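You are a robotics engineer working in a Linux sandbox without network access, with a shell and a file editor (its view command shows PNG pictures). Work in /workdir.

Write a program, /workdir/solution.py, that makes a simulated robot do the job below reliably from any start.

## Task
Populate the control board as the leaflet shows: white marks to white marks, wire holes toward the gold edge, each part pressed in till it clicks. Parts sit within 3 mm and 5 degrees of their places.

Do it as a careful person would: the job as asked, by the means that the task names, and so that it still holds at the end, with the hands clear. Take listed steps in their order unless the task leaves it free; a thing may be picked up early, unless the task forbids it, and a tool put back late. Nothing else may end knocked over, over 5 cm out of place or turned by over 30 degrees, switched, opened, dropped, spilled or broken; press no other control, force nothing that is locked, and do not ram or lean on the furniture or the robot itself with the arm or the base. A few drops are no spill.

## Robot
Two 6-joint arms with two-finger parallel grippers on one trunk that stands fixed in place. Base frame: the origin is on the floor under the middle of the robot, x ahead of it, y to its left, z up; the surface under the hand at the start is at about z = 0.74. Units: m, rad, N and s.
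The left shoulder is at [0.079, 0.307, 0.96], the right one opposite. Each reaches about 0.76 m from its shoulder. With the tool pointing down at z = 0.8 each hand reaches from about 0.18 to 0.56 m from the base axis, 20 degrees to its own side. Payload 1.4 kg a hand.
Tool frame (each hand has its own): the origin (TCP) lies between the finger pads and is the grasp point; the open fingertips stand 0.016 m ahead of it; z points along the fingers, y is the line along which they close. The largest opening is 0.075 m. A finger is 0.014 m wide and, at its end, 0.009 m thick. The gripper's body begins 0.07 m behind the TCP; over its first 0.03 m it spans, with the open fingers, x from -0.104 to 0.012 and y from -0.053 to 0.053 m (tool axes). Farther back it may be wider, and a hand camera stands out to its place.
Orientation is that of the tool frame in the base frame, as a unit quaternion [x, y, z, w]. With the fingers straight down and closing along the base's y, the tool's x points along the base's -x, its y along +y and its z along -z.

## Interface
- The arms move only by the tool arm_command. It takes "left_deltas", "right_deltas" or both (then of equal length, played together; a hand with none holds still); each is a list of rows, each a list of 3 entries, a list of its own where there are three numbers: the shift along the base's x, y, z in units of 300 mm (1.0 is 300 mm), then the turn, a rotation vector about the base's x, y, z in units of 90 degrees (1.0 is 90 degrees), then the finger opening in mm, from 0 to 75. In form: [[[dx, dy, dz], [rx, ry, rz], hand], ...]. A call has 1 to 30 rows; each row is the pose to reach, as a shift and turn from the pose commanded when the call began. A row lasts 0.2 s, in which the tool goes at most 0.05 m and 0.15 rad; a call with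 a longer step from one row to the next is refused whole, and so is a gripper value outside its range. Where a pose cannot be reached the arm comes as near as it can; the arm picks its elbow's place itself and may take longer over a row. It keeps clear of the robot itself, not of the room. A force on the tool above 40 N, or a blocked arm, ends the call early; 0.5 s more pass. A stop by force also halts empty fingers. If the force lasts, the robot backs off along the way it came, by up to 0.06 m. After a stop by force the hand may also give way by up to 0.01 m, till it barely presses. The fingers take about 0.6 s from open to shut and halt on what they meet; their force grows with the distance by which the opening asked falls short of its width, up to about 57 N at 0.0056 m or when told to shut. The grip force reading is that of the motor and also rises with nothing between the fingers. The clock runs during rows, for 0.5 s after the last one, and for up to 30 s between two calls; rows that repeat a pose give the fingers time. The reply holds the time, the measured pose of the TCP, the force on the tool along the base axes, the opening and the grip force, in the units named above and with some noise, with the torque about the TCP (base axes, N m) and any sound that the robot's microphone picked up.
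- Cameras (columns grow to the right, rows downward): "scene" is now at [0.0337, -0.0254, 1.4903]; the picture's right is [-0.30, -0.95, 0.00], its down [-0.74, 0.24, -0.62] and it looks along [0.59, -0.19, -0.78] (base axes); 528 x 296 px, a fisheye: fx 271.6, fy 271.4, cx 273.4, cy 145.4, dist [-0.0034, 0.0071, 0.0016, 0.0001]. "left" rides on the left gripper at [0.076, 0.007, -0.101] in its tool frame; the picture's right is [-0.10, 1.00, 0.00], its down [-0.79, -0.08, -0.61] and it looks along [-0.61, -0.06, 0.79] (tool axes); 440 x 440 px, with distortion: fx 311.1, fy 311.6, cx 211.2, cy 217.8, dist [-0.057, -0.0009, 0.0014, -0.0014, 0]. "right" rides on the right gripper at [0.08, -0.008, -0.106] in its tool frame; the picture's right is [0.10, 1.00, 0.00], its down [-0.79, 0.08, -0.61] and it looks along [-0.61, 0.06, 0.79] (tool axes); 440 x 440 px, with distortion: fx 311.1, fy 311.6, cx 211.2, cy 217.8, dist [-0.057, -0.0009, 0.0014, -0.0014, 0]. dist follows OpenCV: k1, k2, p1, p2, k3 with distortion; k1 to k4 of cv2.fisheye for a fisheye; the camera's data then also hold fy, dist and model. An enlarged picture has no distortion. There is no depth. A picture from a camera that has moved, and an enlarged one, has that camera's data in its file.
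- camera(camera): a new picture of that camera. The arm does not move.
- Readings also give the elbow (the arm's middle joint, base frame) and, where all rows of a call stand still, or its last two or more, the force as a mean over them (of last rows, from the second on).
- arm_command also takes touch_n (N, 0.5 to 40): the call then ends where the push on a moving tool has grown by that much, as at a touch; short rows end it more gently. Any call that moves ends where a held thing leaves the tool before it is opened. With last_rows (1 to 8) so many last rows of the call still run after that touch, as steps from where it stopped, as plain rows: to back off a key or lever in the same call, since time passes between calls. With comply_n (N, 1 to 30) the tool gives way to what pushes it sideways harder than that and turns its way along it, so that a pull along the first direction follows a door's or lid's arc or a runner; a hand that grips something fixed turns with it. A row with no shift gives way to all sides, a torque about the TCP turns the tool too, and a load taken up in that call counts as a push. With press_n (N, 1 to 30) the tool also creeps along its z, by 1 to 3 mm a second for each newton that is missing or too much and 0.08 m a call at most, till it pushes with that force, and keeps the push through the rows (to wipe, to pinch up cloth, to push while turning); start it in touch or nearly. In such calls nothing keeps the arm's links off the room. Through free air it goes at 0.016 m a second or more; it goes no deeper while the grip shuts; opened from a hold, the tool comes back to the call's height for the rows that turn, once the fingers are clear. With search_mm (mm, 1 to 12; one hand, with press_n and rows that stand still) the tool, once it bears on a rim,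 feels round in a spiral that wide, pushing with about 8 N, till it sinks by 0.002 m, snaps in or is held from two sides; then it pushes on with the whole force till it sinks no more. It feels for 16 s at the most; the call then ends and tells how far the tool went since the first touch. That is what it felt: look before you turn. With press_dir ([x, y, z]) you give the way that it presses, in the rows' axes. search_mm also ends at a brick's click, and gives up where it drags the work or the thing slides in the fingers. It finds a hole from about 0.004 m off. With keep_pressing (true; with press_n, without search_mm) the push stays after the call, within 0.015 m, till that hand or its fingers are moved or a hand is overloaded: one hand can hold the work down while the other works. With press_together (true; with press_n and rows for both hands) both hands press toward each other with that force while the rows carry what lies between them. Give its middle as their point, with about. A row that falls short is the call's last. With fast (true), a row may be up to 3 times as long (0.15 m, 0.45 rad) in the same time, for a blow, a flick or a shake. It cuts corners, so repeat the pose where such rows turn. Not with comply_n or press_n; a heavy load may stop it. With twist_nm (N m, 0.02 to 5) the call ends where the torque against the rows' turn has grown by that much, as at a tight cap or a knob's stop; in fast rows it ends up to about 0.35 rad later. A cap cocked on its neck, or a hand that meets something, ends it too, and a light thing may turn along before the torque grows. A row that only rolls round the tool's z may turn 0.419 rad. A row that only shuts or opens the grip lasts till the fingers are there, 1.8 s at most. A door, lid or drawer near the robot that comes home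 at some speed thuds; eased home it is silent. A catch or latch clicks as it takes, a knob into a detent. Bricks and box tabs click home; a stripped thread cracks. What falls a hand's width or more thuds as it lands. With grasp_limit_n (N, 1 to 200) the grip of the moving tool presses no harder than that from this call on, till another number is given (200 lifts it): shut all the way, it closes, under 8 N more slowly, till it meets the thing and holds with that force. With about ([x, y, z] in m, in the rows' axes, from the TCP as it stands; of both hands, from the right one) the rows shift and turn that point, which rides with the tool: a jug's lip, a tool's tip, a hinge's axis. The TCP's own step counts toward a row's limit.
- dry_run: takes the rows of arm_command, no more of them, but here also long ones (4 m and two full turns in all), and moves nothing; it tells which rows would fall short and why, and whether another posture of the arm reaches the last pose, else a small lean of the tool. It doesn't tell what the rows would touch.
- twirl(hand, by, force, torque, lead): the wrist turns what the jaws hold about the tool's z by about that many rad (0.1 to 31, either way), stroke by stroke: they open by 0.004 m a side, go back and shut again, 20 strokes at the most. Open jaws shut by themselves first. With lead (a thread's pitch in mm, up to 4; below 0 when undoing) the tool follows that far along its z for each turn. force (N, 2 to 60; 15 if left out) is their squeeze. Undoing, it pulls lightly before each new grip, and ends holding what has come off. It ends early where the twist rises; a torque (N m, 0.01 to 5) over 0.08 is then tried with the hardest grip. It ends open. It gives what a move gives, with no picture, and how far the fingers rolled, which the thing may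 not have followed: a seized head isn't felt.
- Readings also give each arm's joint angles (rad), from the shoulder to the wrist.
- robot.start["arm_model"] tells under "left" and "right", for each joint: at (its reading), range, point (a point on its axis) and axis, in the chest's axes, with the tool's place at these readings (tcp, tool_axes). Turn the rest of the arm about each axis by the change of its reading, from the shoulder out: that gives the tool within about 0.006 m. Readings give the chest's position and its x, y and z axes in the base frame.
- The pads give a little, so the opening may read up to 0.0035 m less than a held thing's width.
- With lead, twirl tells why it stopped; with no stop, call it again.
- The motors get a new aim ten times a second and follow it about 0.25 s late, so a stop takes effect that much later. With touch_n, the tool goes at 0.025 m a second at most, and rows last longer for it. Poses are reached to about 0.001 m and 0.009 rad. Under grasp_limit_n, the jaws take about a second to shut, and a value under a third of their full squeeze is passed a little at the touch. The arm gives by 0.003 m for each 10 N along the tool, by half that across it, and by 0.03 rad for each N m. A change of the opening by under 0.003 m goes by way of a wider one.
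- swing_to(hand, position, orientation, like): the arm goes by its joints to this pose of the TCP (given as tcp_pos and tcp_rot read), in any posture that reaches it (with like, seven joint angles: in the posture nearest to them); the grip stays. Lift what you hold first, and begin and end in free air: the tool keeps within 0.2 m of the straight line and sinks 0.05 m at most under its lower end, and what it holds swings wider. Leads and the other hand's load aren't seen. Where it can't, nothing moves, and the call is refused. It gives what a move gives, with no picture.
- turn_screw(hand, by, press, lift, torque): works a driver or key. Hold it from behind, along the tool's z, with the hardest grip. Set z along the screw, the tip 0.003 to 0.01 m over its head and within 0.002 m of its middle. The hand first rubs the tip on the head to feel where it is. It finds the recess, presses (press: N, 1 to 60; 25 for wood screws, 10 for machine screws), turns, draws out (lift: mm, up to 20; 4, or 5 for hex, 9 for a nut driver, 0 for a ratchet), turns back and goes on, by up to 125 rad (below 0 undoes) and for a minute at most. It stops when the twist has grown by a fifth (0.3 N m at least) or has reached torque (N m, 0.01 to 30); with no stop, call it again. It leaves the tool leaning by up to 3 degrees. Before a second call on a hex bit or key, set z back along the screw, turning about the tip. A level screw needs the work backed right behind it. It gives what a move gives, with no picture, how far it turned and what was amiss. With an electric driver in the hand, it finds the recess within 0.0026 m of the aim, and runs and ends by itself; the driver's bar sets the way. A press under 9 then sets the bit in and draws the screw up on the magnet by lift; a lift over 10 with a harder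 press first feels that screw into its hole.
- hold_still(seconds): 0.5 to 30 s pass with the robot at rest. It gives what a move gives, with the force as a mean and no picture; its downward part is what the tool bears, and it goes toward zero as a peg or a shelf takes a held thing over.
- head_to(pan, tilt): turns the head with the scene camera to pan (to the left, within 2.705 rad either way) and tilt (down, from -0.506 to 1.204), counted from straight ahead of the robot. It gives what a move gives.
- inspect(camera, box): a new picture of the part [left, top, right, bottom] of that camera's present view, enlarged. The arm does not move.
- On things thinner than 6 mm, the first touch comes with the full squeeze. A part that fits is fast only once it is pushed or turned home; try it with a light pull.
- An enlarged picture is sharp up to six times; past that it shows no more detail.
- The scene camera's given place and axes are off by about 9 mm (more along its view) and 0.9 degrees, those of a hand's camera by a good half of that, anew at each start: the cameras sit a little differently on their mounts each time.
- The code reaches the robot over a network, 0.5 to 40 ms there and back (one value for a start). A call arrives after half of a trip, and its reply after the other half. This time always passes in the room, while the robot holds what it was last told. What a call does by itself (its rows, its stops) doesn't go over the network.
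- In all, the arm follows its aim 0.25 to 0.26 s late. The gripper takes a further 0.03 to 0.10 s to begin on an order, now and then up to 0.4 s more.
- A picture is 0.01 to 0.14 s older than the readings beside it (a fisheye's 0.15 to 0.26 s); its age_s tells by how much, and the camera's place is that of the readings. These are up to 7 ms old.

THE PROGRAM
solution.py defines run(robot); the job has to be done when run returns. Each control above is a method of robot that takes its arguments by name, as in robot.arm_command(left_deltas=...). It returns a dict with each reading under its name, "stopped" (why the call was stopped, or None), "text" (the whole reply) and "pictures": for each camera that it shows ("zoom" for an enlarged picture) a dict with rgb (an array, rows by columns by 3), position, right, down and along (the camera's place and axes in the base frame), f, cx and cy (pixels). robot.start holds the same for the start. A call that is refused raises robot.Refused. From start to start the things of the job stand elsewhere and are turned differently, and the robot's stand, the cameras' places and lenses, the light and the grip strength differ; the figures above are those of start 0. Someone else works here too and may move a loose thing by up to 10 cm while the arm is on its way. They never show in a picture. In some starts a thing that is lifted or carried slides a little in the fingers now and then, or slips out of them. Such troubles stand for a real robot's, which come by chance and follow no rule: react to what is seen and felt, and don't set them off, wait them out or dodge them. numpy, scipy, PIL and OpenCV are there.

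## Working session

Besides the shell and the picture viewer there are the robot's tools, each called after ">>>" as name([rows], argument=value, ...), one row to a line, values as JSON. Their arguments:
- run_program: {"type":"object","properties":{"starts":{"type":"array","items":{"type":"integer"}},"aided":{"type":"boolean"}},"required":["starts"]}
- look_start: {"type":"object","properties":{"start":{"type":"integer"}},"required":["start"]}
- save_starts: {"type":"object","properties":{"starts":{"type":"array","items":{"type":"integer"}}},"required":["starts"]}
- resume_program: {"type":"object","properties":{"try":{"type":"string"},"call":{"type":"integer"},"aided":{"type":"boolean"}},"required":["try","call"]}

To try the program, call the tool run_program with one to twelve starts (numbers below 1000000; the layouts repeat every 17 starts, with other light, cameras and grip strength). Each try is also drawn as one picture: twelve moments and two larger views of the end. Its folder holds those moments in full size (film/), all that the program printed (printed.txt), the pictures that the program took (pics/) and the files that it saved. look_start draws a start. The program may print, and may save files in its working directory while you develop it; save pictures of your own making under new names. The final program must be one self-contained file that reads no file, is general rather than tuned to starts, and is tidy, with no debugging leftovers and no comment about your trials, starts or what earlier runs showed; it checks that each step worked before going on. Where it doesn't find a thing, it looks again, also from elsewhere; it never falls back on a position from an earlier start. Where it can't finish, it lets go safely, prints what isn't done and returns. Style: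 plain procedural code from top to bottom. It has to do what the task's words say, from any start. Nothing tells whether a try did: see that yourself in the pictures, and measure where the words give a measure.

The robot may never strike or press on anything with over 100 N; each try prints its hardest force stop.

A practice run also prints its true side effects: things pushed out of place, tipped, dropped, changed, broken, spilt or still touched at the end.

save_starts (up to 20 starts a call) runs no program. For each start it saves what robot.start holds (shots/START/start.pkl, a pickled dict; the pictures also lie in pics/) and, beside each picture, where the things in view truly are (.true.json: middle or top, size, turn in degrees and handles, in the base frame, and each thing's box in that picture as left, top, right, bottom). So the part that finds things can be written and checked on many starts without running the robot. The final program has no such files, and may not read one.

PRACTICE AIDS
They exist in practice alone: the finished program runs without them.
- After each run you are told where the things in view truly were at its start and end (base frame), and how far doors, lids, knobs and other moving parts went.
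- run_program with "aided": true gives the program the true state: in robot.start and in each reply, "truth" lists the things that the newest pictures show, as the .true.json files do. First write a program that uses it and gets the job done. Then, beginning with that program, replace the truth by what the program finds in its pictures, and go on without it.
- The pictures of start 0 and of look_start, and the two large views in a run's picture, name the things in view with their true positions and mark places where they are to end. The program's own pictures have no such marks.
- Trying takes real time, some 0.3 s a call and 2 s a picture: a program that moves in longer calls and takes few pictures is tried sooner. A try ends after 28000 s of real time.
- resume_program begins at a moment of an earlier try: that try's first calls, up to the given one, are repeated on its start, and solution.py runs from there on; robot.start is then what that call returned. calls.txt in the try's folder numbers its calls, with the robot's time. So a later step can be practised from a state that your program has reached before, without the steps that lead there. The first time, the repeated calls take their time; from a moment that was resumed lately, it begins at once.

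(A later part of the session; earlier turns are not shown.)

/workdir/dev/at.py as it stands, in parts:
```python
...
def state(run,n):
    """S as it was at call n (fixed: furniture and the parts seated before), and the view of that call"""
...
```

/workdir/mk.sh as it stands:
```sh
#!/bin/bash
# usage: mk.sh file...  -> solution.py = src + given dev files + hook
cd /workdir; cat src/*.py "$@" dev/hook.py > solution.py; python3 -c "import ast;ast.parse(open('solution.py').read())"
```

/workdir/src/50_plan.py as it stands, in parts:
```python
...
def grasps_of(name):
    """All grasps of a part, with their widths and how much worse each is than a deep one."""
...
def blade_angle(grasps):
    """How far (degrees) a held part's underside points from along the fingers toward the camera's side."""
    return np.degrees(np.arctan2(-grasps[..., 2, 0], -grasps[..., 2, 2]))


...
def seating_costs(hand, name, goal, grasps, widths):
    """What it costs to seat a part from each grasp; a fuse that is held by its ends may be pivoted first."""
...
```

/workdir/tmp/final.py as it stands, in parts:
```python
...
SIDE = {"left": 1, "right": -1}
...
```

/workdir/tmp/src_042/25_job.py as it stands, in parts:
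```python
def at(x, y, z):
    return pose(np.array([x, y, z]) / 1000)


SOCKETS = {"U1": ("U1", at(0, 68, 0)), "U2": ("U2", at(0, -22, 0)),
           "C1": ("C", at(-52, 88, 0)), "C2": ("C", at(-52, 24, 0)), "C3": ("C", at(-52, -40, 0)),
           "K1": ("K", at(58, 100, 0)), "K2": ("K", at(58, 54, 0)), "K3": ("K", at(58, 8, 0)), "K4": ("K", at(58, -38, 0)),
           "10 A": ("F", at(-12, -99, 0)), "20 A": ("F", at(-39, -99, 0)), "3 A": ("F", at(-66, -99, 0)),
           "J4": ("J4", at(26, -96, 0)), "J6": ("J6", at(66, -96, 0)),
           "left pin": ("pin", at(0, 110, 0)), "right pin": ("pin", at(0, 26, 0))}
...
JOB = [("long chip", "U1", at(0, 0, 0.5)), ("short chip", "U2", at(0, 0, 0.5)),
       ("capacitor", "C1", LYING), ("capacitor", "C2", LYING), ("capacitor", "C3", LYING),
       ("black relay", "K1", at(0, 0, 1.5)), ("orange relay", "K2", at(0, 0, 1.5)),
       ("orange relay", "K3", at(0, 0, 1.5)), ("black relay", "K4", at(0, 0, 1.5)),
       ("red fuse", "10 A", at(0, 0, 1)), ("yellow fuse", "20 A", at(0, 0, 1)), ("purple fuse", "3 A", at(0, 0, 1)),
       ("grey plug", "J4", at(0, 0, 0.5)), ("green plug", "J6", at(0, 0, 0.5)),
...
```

```bash
cd /workdir; ls; cat dev/hook.py; cat tmp/t14.py; wc -l src/*
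```

```text
dev
mk.sh
pics
runs
shots
solution.py
src
start0
tmp

# ======== development logging (not part of the final program)
import pickle, time, os, traceback
LOG = []
T0, LIMIT = time.time(), 3600
_call = call
def call(name, **k):
    t = time.time()
    if t - T0 > LIMIT: raise RuntimeError("dev time limit")
    r = _call(name, **k)
    e = {a: b for a, b in r.items() if a != "pictures"}
    e["pics"] = {c: {a: b for a, b in p.items() if a != "rgb"} for c, p in r.get("pictures", {}).items()}
    e.update(name=name, args=k, real=time.time() - t, n=len(LOG) + 1, tag=S.get("tag"), scene=S["scene"],
             arms={h: {a: (b.copy() if hasattr(b, "copy") else b) for a, b in S[h].items() if a != "views"} for h in SIDE if h in S})
    LOG.append(e)
    if e.get("heard") or e.get("stopped") or "out of reach" in e.get("text", ""): dbg("      !", e.get("heard"), e.get("stopped"), [l for l in e["text"].split("\n") if "out of reach" in l])
    if len(LOG) % 100 == 0: pickle.dump({"log": LOG}, open("log.pkl", "wb"))
    return r
def note(**k):
    LOG[-1].setdefault("note", {}).update(k)
def snapshot():
    return pickle.dumps({k: v for k, v in S.items() if k not in ("robot", "now")})
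_run = run
def run(robot):
    np.set_printoptions(precision=2, suppress=True, linewidth=200)
    try:
        _run(robot)
    except Exception:
        print(traceback.format_exc()[-250:]); dbg("CRASH", traceback.format_exc().replace("\n", " | "))
    finally:
        pickle.dump({"start": {a: b for a, b in robot.start.items() if a != "pictures"}, "log": LOG, "S": snapshot()}, open("log.pkl", "wb"))
SHOTS = []
def dbg(tag, *a, draw=None, **k):
    def f(v): return "%.2f" % v if isinstance(v, (float, np.floating)) else str(np.round(v, 1)) if isinstance(v, np.ndarray) else str(v)
    line = " ".join([str(len(LOG)), tag, *map(str, a), *(n + "=" + f(v) for n, v in k.items())])
    if draw is not None:
        view, name, T = draw
        im = cv2.resize(np.ascontiguousarray(view["rgb"][..., ::-1]), None, fx=1.5, fy=1.5)
        for p in project(view, outline(view, SHAPES[name], T)[0]): cv2.circle(im, tuple(np.int32(((p + 0.5) * 1.5 - 0.5) * 16).tolist()), 12, (0, 0, 255), -1, cv2.LINE_AA, 4)
        cv2.imwrite("d%04d_%s.jpg" % (len(LOG), tag), im)
    open("dbg.txt", "a").write(line + "\n")
def sounds():
    return S["now"].get("heard"), S["now"]["stopped"]
def truth_check(hand, goal, name=None):
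    if "truth" not in S["robot"].start: return
    est = goal if name else held_pose(hand); name = name or S[hand]["held"]["name"]
    call("camera", camera=hand); tr = LOG[-1].get("truth", [])
    B = np.r_[np.round((-S["base"][:2, 3] - [0.34, 0.02]) / 0.05) * 0.05 + [0.34, 0.02], 0.756]; m = apply(est, SHAPES[name]["middle"])
    t = min(tr, key=lambda t: norm(np.array(t["centre"]) - B - m), default=None)
    if t: dbg("   truth", t["name"], off_est=(np.array(t["centre"]) - B - m) * 1e3, off_goal=(np.array(t["centre"]) - B - apply(goal, SHAPES[name]["middle"])) * 1e3, yaw=t.get("yaw"), tilt=t.get("tilt"))
def fallen_truth(name, T):
    if "truth" not in S["robot"].start: return
    B = np.r_[np.round((-S["base"][:2, 3] - [0.34, 0.02]) / 0.05) * 0.05 + [0.34, 0.02], 0.756]; m = apply(T, SHAPES[name]["middle"])
    t = min(LOG[-1].get("truth", []), key=lambda t: norm(np.array(t["centre"]) - B - m), default=None)
    if t: dbg("   truth", t["name"], off_est=(np.array(t["centre"]) - B - m) * 1e3, yaw=t.get("yaw"), tilt=t.get("tilt"), est_tilt=np.degrees(np.arccos(T[2, 2])))
DROPPED = {}
def trouble(hand, name, goal):
    if "rng" not in DROPPED:
        DROPPED["rng"] = np.random.default_rng(int(1e4 * sum(abs(x) for x in S["robot"].start["left_tcp_pos"])) + SEED)
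    key, rng = tuple(np.round(goal[:2, 3], 3)), DROPPED["rng"]
    if key in DROPPED or not holds(hand) or seating_pose(hand, goal) is None: return
    DROPPED[key] = 1
    if rng.random() > DROP.get(kind(name), 0): return
    T = seating_pose(hand, goal) @ S[hand]["held"]["grasp"]
    for _ in range(30):
        U = pose(np.r_[np.clip(goal[:2, 3] + rng.normal(0, 0.03, 2), [-0.08, -0.12], [0.08, 0.12]) - goal[:2, 3], rng.uniform(0.015, 0.045)]) @ T
        if room(hand, U) > 0.05 and path_clearance(hand, [joints_for(hand, U)] * 1 + [joints_for(hand, raised(U, 0.01))]) > 0.008: break
    else: return
    travel(hand, U)
    dbg("DROP", at=apply(held_pose(hand), SHAPES[name]["middle"]) * 1e3)
    set_fingers(hand, 1000 * S[hand]["held"]["width"] + 8); call("hold_still", seconds=0.5)
DROP, SEED = {}, 0
def skip(name): return kind(name) in SKIP
SKIP = []
def go_on(name):
    print("FAILED", name)
    if not DROP or any(S[h]["held"] for h in SIDE): return False
    for thing in [thing for thing in S["loose"] if thing["name"] == name][:1]:
        S["loose"] = [other for other in S["loose"] if other is not thing]; S["fixed"].append(thing)
    return True
def keep_case(views, thing):
    B = np.r_[np.round((-S["base"][:2, 3] - [0.34, 0.02]) / 0.05) * 0.05 + [0.34, 0.02], 0.756]
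    truth = [dict(t, m=np.array(t["centre"]) - B) for e in LOG[-6:] for t in e.get("truth", [])]
    slim = [{k: v for k, v in view.items() if k in ("rgb", "f", "c", "T", "table", "fingers")} for view in views]
    pickle.dump(dict(views=slim, thing=thing, fixed=S["fixed"], loose=[t for t in S["loose"] if t is not thing], base=S["base"], truth=truth), open("case%04d.pkl" % len(LOG), "wb"))
_place = place
def place(name, goal): return _place(name, goal) or go_on(name)
_sight_board = sight_board
def sight_board(hand, point, radius, wide=False):
    ok = _sight_board(hand, point, radius, wide)
    if not ok and len(S[hand]["views"]) > 7: dbg("board", ok=False)
    if ok and wide: dbg("widesight")
    if ok and LOG[-1]["note"]["rocked"] is not False and np.ndim(LOG[-1]["note"]["rocked"]): dbg("rocked", hand, by=LOG[-1]["note"]["rocked"])
    return ok
ROCK = True
_let_go = let_go
def let_go(hand, least=0):
    if ROCK and int(1e4 * sum(abs(x) for x in S["robot"].start["left_tcp_pos"])) % 3 == 0 and clicked() and near_board(tool(hand)[:3, 3]) and "rock" not in DROPPED and kind(S[hand]["held"]["name"]) in ("relay", "capacitor"):
        DROPPED["rock"] = 1; T = tool(hand); a = DROPPED["rng"].integers(4) * np.pi / 2; d = 0.007 * np.array([np.cos(a), np.sin(a), 0])
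        dbg("ROCK", d=d * 1e3)
        glide(hand, raised(T, 0.012), 0.005); glide(hand, pose(d) @ raised(T, 0.012), 0.005); glide(hand, pose(d) @ raised(T, 0.003), 0.005); S["clicks"] = 1
    _let_go(hand, least)
exec(open('/workdir/dev/at.py').read())
import time
state('044_start127',646)
for name,i in (('green plug',13),('grey plug',12),('red fuse',9),('display',16),('capacitor',3)):
    goal=SOCKETS[JOB[i][1]][1]@JOB[i][2]; g,w,f=grasps_of(name)
    for h in SIDE:
        c=seating_costs(h,name,goal,g,w); ok=c<np.inf
        print(name,h,ok.sum(),c.min().round(2),np.unique(np.round(blade_angle(g[ok])))[[0,-1]] if ok.any() else None)
print(fingertip_pose('right',np.array([0.066,-0.096,0.03]),0*Z)[0])
    65 src/00_head.py
    81 src/10_kin.py
   122 src/20_board.py
   141 src/22_solids.py
    81 src/24_shapes.py
    34 src/25_job.py
   133 src/26_find.py
   180 src/28_survey.py
   165 src/30_cal.py
   230 src/40_room.py
   258 src/50_plan.py
   320 src/60_pick.py
   185 src/70_seat.py
   132 src/80_run.py
  2127 total
```

```bash
cd /workdir; cat > tmp/t15.py <<'E'
exec(open('/workdir/dev/at.py').read())
import time
for n,lst in ((60,(('capacitor',2),('capacitor',3),('capacitor',4))),(330,(('red fuse',9),('yellow fuse',10),('purple fuse',11)))):
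  state('044_start127',n)
  for name,i in lst:
    goal=SOCKETS[JOB[i][1]][1]@JOB[i][2]; g,w,f=grasps_of(name)
    for h in SIDE:
        c=seating_costs(h,name,goal,g,w); ok=c<np.inf
        print(name,h,ok.sum(),c.min().round(2),np.unique(np.round(blade_angle(g[ok])))[[0,-1]] if ok.any() else None)
E
OMP_NUM_THREADS=1 timeout 200 python3 tmp/t15.py; cat src/25_job.py; cat src/80_run.py
```

```text
capacitor left 58 0.63 [-80. 145.]
capacitor right 12 2.43 [-45. -40.]
capacitor left 40 0.63 [-80. 145.]
capacitor right 32 0.82 [-60. -35.]
capacitor left 30 0.63 [110. 140.]
capacitor right 48 0.63 [-70. -35.]
red fuse left 216 0.12 [-30.  80.]
red fuse right 168 0.31 [15. 80.]
yellow fuse left 220 0.03 [-25.  80.]
yellow fuse right 186 0.16 [10. 80.]
purple fuse left 228 0.0 [-10.  80.]
purple fuse right 202 0.06 [-0. 80.]


def at(x, y, z):
    return pose(np.array([x, y, z]) / 1000)


SOCKETS = {"U1": ("U1", at(0, 68, 0)), "U2": ("U2", at(0, -22, 0)),
           "C1": ("C", at(-52, 88, 0)), "C2": ("C", at(-52, 24, 0)), "C3": ("C", at(-52, -40, 0)),
           "K1": ("K", at(58, 100, 0)), "K2": ("K", at(58, 54, 0)), "K3": ("K", at(58, 8, 0)), "K4": ("K", at(58, -38, 0)),
           "10 A": ("F", at(-12, -99, 0)), "20 A": ("F", at(-39, -99, 0)), "3 A": ("F", at(-66, -99, 0)),
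           "J4": ("J4", at(26, -96, 0)), "J6": ("J6", at(66, -96, 0)),
           "left pin": ("pin", at(0, 110, 0)), "right pin": ("pin", at(0, 26, 0))}

# The leaflet's steps: the part, its socket, and its pose in that socket.
LYING = at(0, 23, 11) @ turn(X, 90)
JOB = [("long chip", "U1", at(0, 0, 0.5)), ("short chip", "U2", at(0, 0, 0.5)),
       ("capacitor", "C1", LYING), ("capacitor", "C2", LYING), ("capacitor", "C3", LYING),
       ("black relay", "K1", at(0, 0, 1.5)), ("orange relay", "K2", at(0, 0, 1.5)),
       ("orange relay", "K3", at(0, 0, 1.5)), ("black relay", "K4", at(0, 0, 1.5)),
       ("red fuse", "10 A", at(0, 0, 1)), ("yellow fuse", "20 A", at(0, 0, 1)), ("purple fuse", "3 A", at(0, 0, 1)),
       ("grey plug", "J4", at(0, 0, 0.5)), ("green plug", "J6", at(0, 0, 0.5)),
       ("spacer", "left pin", at(0, 0, 0)), ("spacer", "right pin", at(0, 0, 0)),
       ("display", "right pin", at(0, 42, 21.8))]

# The faces that each kind of part can rest on (see resting), the usual one first.
RESTS = {"chip": (0, 5, 1, 2), "capacitor": (0, 3, 5), "relay": (0, 1, 3, 5), "fuse": (1, 3, 5),
         "plug": (0, 1, 2, 3, 4, 5), "spacer": (0, 3), "display": (0, 5)}
# The least turn about its z (degrees) after which a part looks the same.
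SYMMETRY = {"relay": 180, "fuse": 180, "display": 180, "capacitor": 1, "spacer": 1}
ROUND = ("capacitor", "spacer")


def kind(name):
    return name.split()[-1]


# ---------------------------------------------------------------- the job

def prepare():
    """Find the board and all that is on the bench, and calibrate both arms; tells whether that worked."""
    for hand in SIDE:
        park(hand)
    S["base"] = find_board()
    if S["base"] is None:
        return False
    for hand in SIDE:
        S[hand].update(dict.fromkeys(("base", "bench base", "board base"), S["base"]))
    view = look_over()
    leaflet = find_leaflet(view)
    S["fixed"] += [{"name": "leaflet", "T": leaflet}] * (leaflet is not None)
    S["fixed"] += survey(view, ["capacitor rack", "fuse rack"])
    S["loose"], S["first colours"] = survey(view, missing()), colours_of(view)
    map_heights()
    for hand in SIDE:
        if not learn_arm(hand):
            return False
        S[hand]["table"] = table_tones(call("camera", camera=hand)["pictures"][hand]["rgb"])
        park(hand)
        dbg("learnt", hand, n=len(S[hand]["views"]), fit=S[hand]["fit"] * 1e3, table=S[hand]["table"] * 100)
    S["base"] = pose(np.mean([apply(S[hand]["base"], CHEST) for hand in SIDE], 0) - CHEST)
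    look_elsewhere(np.zeros(3), view["hints"])
    return True


def next_move(name, goal, failed):
    """The best way on with a part of this name: hand, part, the tool's pose, the grasp's width and a shift; or None.

    A part that has fallen comes first. One that lies in too tight a place isn't gripped, but slid out by the shift.
    """
    things = [thing for thing in S["loose"] if thing["name"] == name]
    things = [thing for thing in things if thing["fallen"]] or things
    choices = [(cost + 1.75 * sum(norm(gap(T, other) * [1, 1, 1, 30, 30, 30]) < 0.35 for other in failed), hand, T, width, thing)
               for thing in things for cost, hand, T, width in grasp_choices(thing, goal)]
    choices.sort(key=lambda choice: choice[0])
    cost, hand, T, width, thing = next((choice for choice in choices if reachable(*choice[1:3])), [np.inf] + [None] * 4)
    for tight in things if cost > 9 else []:
        choice = drag_choice(tight, goal, min(cost - 3, 99), failed)
        if choice:
            return choice[0], tight, choice[1], 0, choice[2]
    if thing is None:
        dbg("no choice", len(choices))
        return None
    dbg("choice", hand, cost=cost, tilt=np.degrees(np.arctan2(T[2, 0], -T[2, 2])), width=width * 1e3, at=middle_of(thing) * 1e3)
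    return hand, thing, T, width, None


def carry(hand, goal):
    """Seat the held part, or else set it down for a better grasp; tells whether it is seated."""
    held = S[hand]["held"]
    if kind(held["name"]) == "fuse":
        measure_grasp(hand)
        truth_check(hand, np.eye(4))
        for _ in range(4 if held["width"] == 0.019 else 0):
            angle = blade_angle(held["grasp"])
            if holds(hand) and -30 < angle < 90 and (angle > 36 or seating_pose(hand, goal) is None):
                pivot(hand, after_pivot(hand, goal)[1])
    trouble(hand, held["name"], goal)
    if holds(hand) and seating_pose(hand, goal) is not None and seat(hand, seating_pose(hand, goal)):
        return True
    if not (holds(hand) and put_down(hand, goal)):
        dbg("LOST")
        empty(hand)
        rise(hand, 0.04)
        look_again(tool(hand)[:3, 3])
    return False


def place(name, goal):
    """Bring a part of this name to the goal, gripping it anew as often as that takes; tells whether it is seated."""
    failed, looks = [], 0
    for _ in range(22):
        move = next_move(name, goal, failed)
        if move is None:
            looks += 1
            if looks > 2:
                break
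            look_again(goal[:3, 3])
            continue
        hand, thing, T, width, shift = move
        moved = approach(hand, thing, T, width)
        if moved is None:
            continue
        if shift is not None:
            failed.append(pose(middle_of(thing) + shift))
            drag(hand, moved @ T, shift)
            look_again(middle_of(thing) + shift)
        elif pick(hand, thing, T, width, moved):
            failed.append(T)  # should it come to this grasp again, the way on from it has failed
            S["loose"] = [other for other in S["loose"] if other is not thing]
            if carry(hand, goal):
                return True
        else:
            failed += [T, T]
            S["misses"].append(thing)
            empty(hand)
            look_again(middle_of(thing))
        if S[hand]["held"]:
            break
    return False


def run(robot):
    set_up(robot)
    S["steps"] = list(JOB)
    try:
        ready = prepare()
        if not ready:
            print("The board could not be seen well enough to work on it.")
        while ready and S["steps"]:
            name, socket_name, position = S["steps"][0]
            goal = SOCKETS[socket_name][1] @ position
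            dbg("=====", name)
            if not place(name, goal):
                break
            S["fixed"].append({"name": name, "T": goal})
            del S["steps"][0]
    except (robot.Refused, ValueError) as reason:
        print("The work had to stop:", reason)
        dbg("CRASH", traceback.format_exc().replace("\n", " | "))
    for name, socket_name, _ in S["steps"]:
        print(f"Not done: the {name} is not seated at {socket_name}.")
    if "heights" in S:
        map_heights()
        for hand in SIDE:
            empty(hand)
            park(hand)
```

```bash
cd /workdir; ./mk.sh; python3 -c "import ast;ast.parse(open('solution.py').read())"
```

```text
(no output)
```

>>> run_program(starts=[129,130,131,132,133,134,135,136,137,138,139,140])

```text
start 129: the simulator could not run this start; take another

start 130: the simulator could not run this start; take another

start 131: the simulator could not run this start; take another

start 132: the simulator could not run this start; take another

start 133: the simulator could not run this start; take another

start 134: the simulator could not run this start; take another

start 135: the simulator could not run this start; take another

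start 136: the simulator could not run this start; take another

start 137: the simulator could not run this start; take another

start 138: the simulator could not run this start; take another

start 139: the simulator could not run this start; take another

start 140: the simulator could not run this start; take another
```

```bash
cd /workdir; ls runs | tail -15; df -h . /tmp | cat; du -sh runs pics shots tmp 2>/dev/null; free -m; ps aux --sort=-%cpu | head -5
```

```text
044_start126
044_start127
044_start128
045_start129
045_start130
045_start131
045_start132
045_start133
045_start134
045_start135
045_start136
045_start137
045_start138
045_start139
045_start140
Filesystem      Size  Used Avail Use% Mounted on
/dev/vda        252G  9.3G   72G  12% /
/dev/vda        252G  9.3G   72G  12% /
7.9G	runs
4.0K	pics
39M	shots
46M	tmp
               total        used        free      shared  buff/cache   available
Mem:            3987         364        3409          13         467        3623
Swap:              0           0           0
USER       PID %CPU %MEM    VSZ   RSS TTY      STAT START   TIME COMMAND
root      5277  1.0  0.0      0     0 ?        I    Dec21   1:06 [kdamond.0]
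root         1  0.8  0.3  69196 14544 ?        S<Ll Dec21   4:30 /process_api --firecracker-init --addr 0.0.0.0:2024 --max-ws-buffer-size 32768 --block-local-connections --log-vsock-port 5002 --control-vsock-port 5001 --listen-vsock-port 2024 --tcp-readiness-only --auth-required
root      5810  0.0  0.0      0     0 ?        I    00:15   0:01 [kworker/0:1-virtio_vsock]
```

```bash
cd /workdir; ls -la runs/045_start129 runs/045_start140; cat runs/045_start129/printed.txt 2>/dev/null | head; ls -la solution.py; OMP_NUM_THREADS=1 timeout 60 python3 -c "import solution; print('imports')"
```

```text
runs/045_start129:
total 132
drwxr-xr-x   4 agent agent   4096 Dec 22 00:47 .
drwxr-xr-x 202 agent agent   4096 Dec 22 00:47 ..
drwxr-xr-x   2 agent agent   4096 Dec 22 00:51 .link
drwxr-xr-x   2 agent agent   4096 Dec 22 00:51 pics
-rw-r--r--   1 agent agent      0 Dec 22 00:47 printed.txt
-rw-r--r--   1 agent agent 115552 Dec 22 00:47 solution.py

runs/045_start140:
total 132
drwxr-xr-x   4 agent agent   4096 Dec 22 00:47 .
drwxr-xr-x 202 agent agent   4096 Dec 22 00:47 ..
drwxr-xr-x   2 agent agent   4096 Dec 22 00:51 .link
drwxr-xr-x   2 agent agent   4096 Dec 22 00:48 pics
-rw-r--r--   1 agent agent      0 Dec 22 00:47 printed.txt
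-rw-r--r--   1 agent agent 115552 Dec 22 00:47 solution.py
-rw-r--r-- 1 agent agent 115552 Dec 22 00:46 solution.py
imports
```

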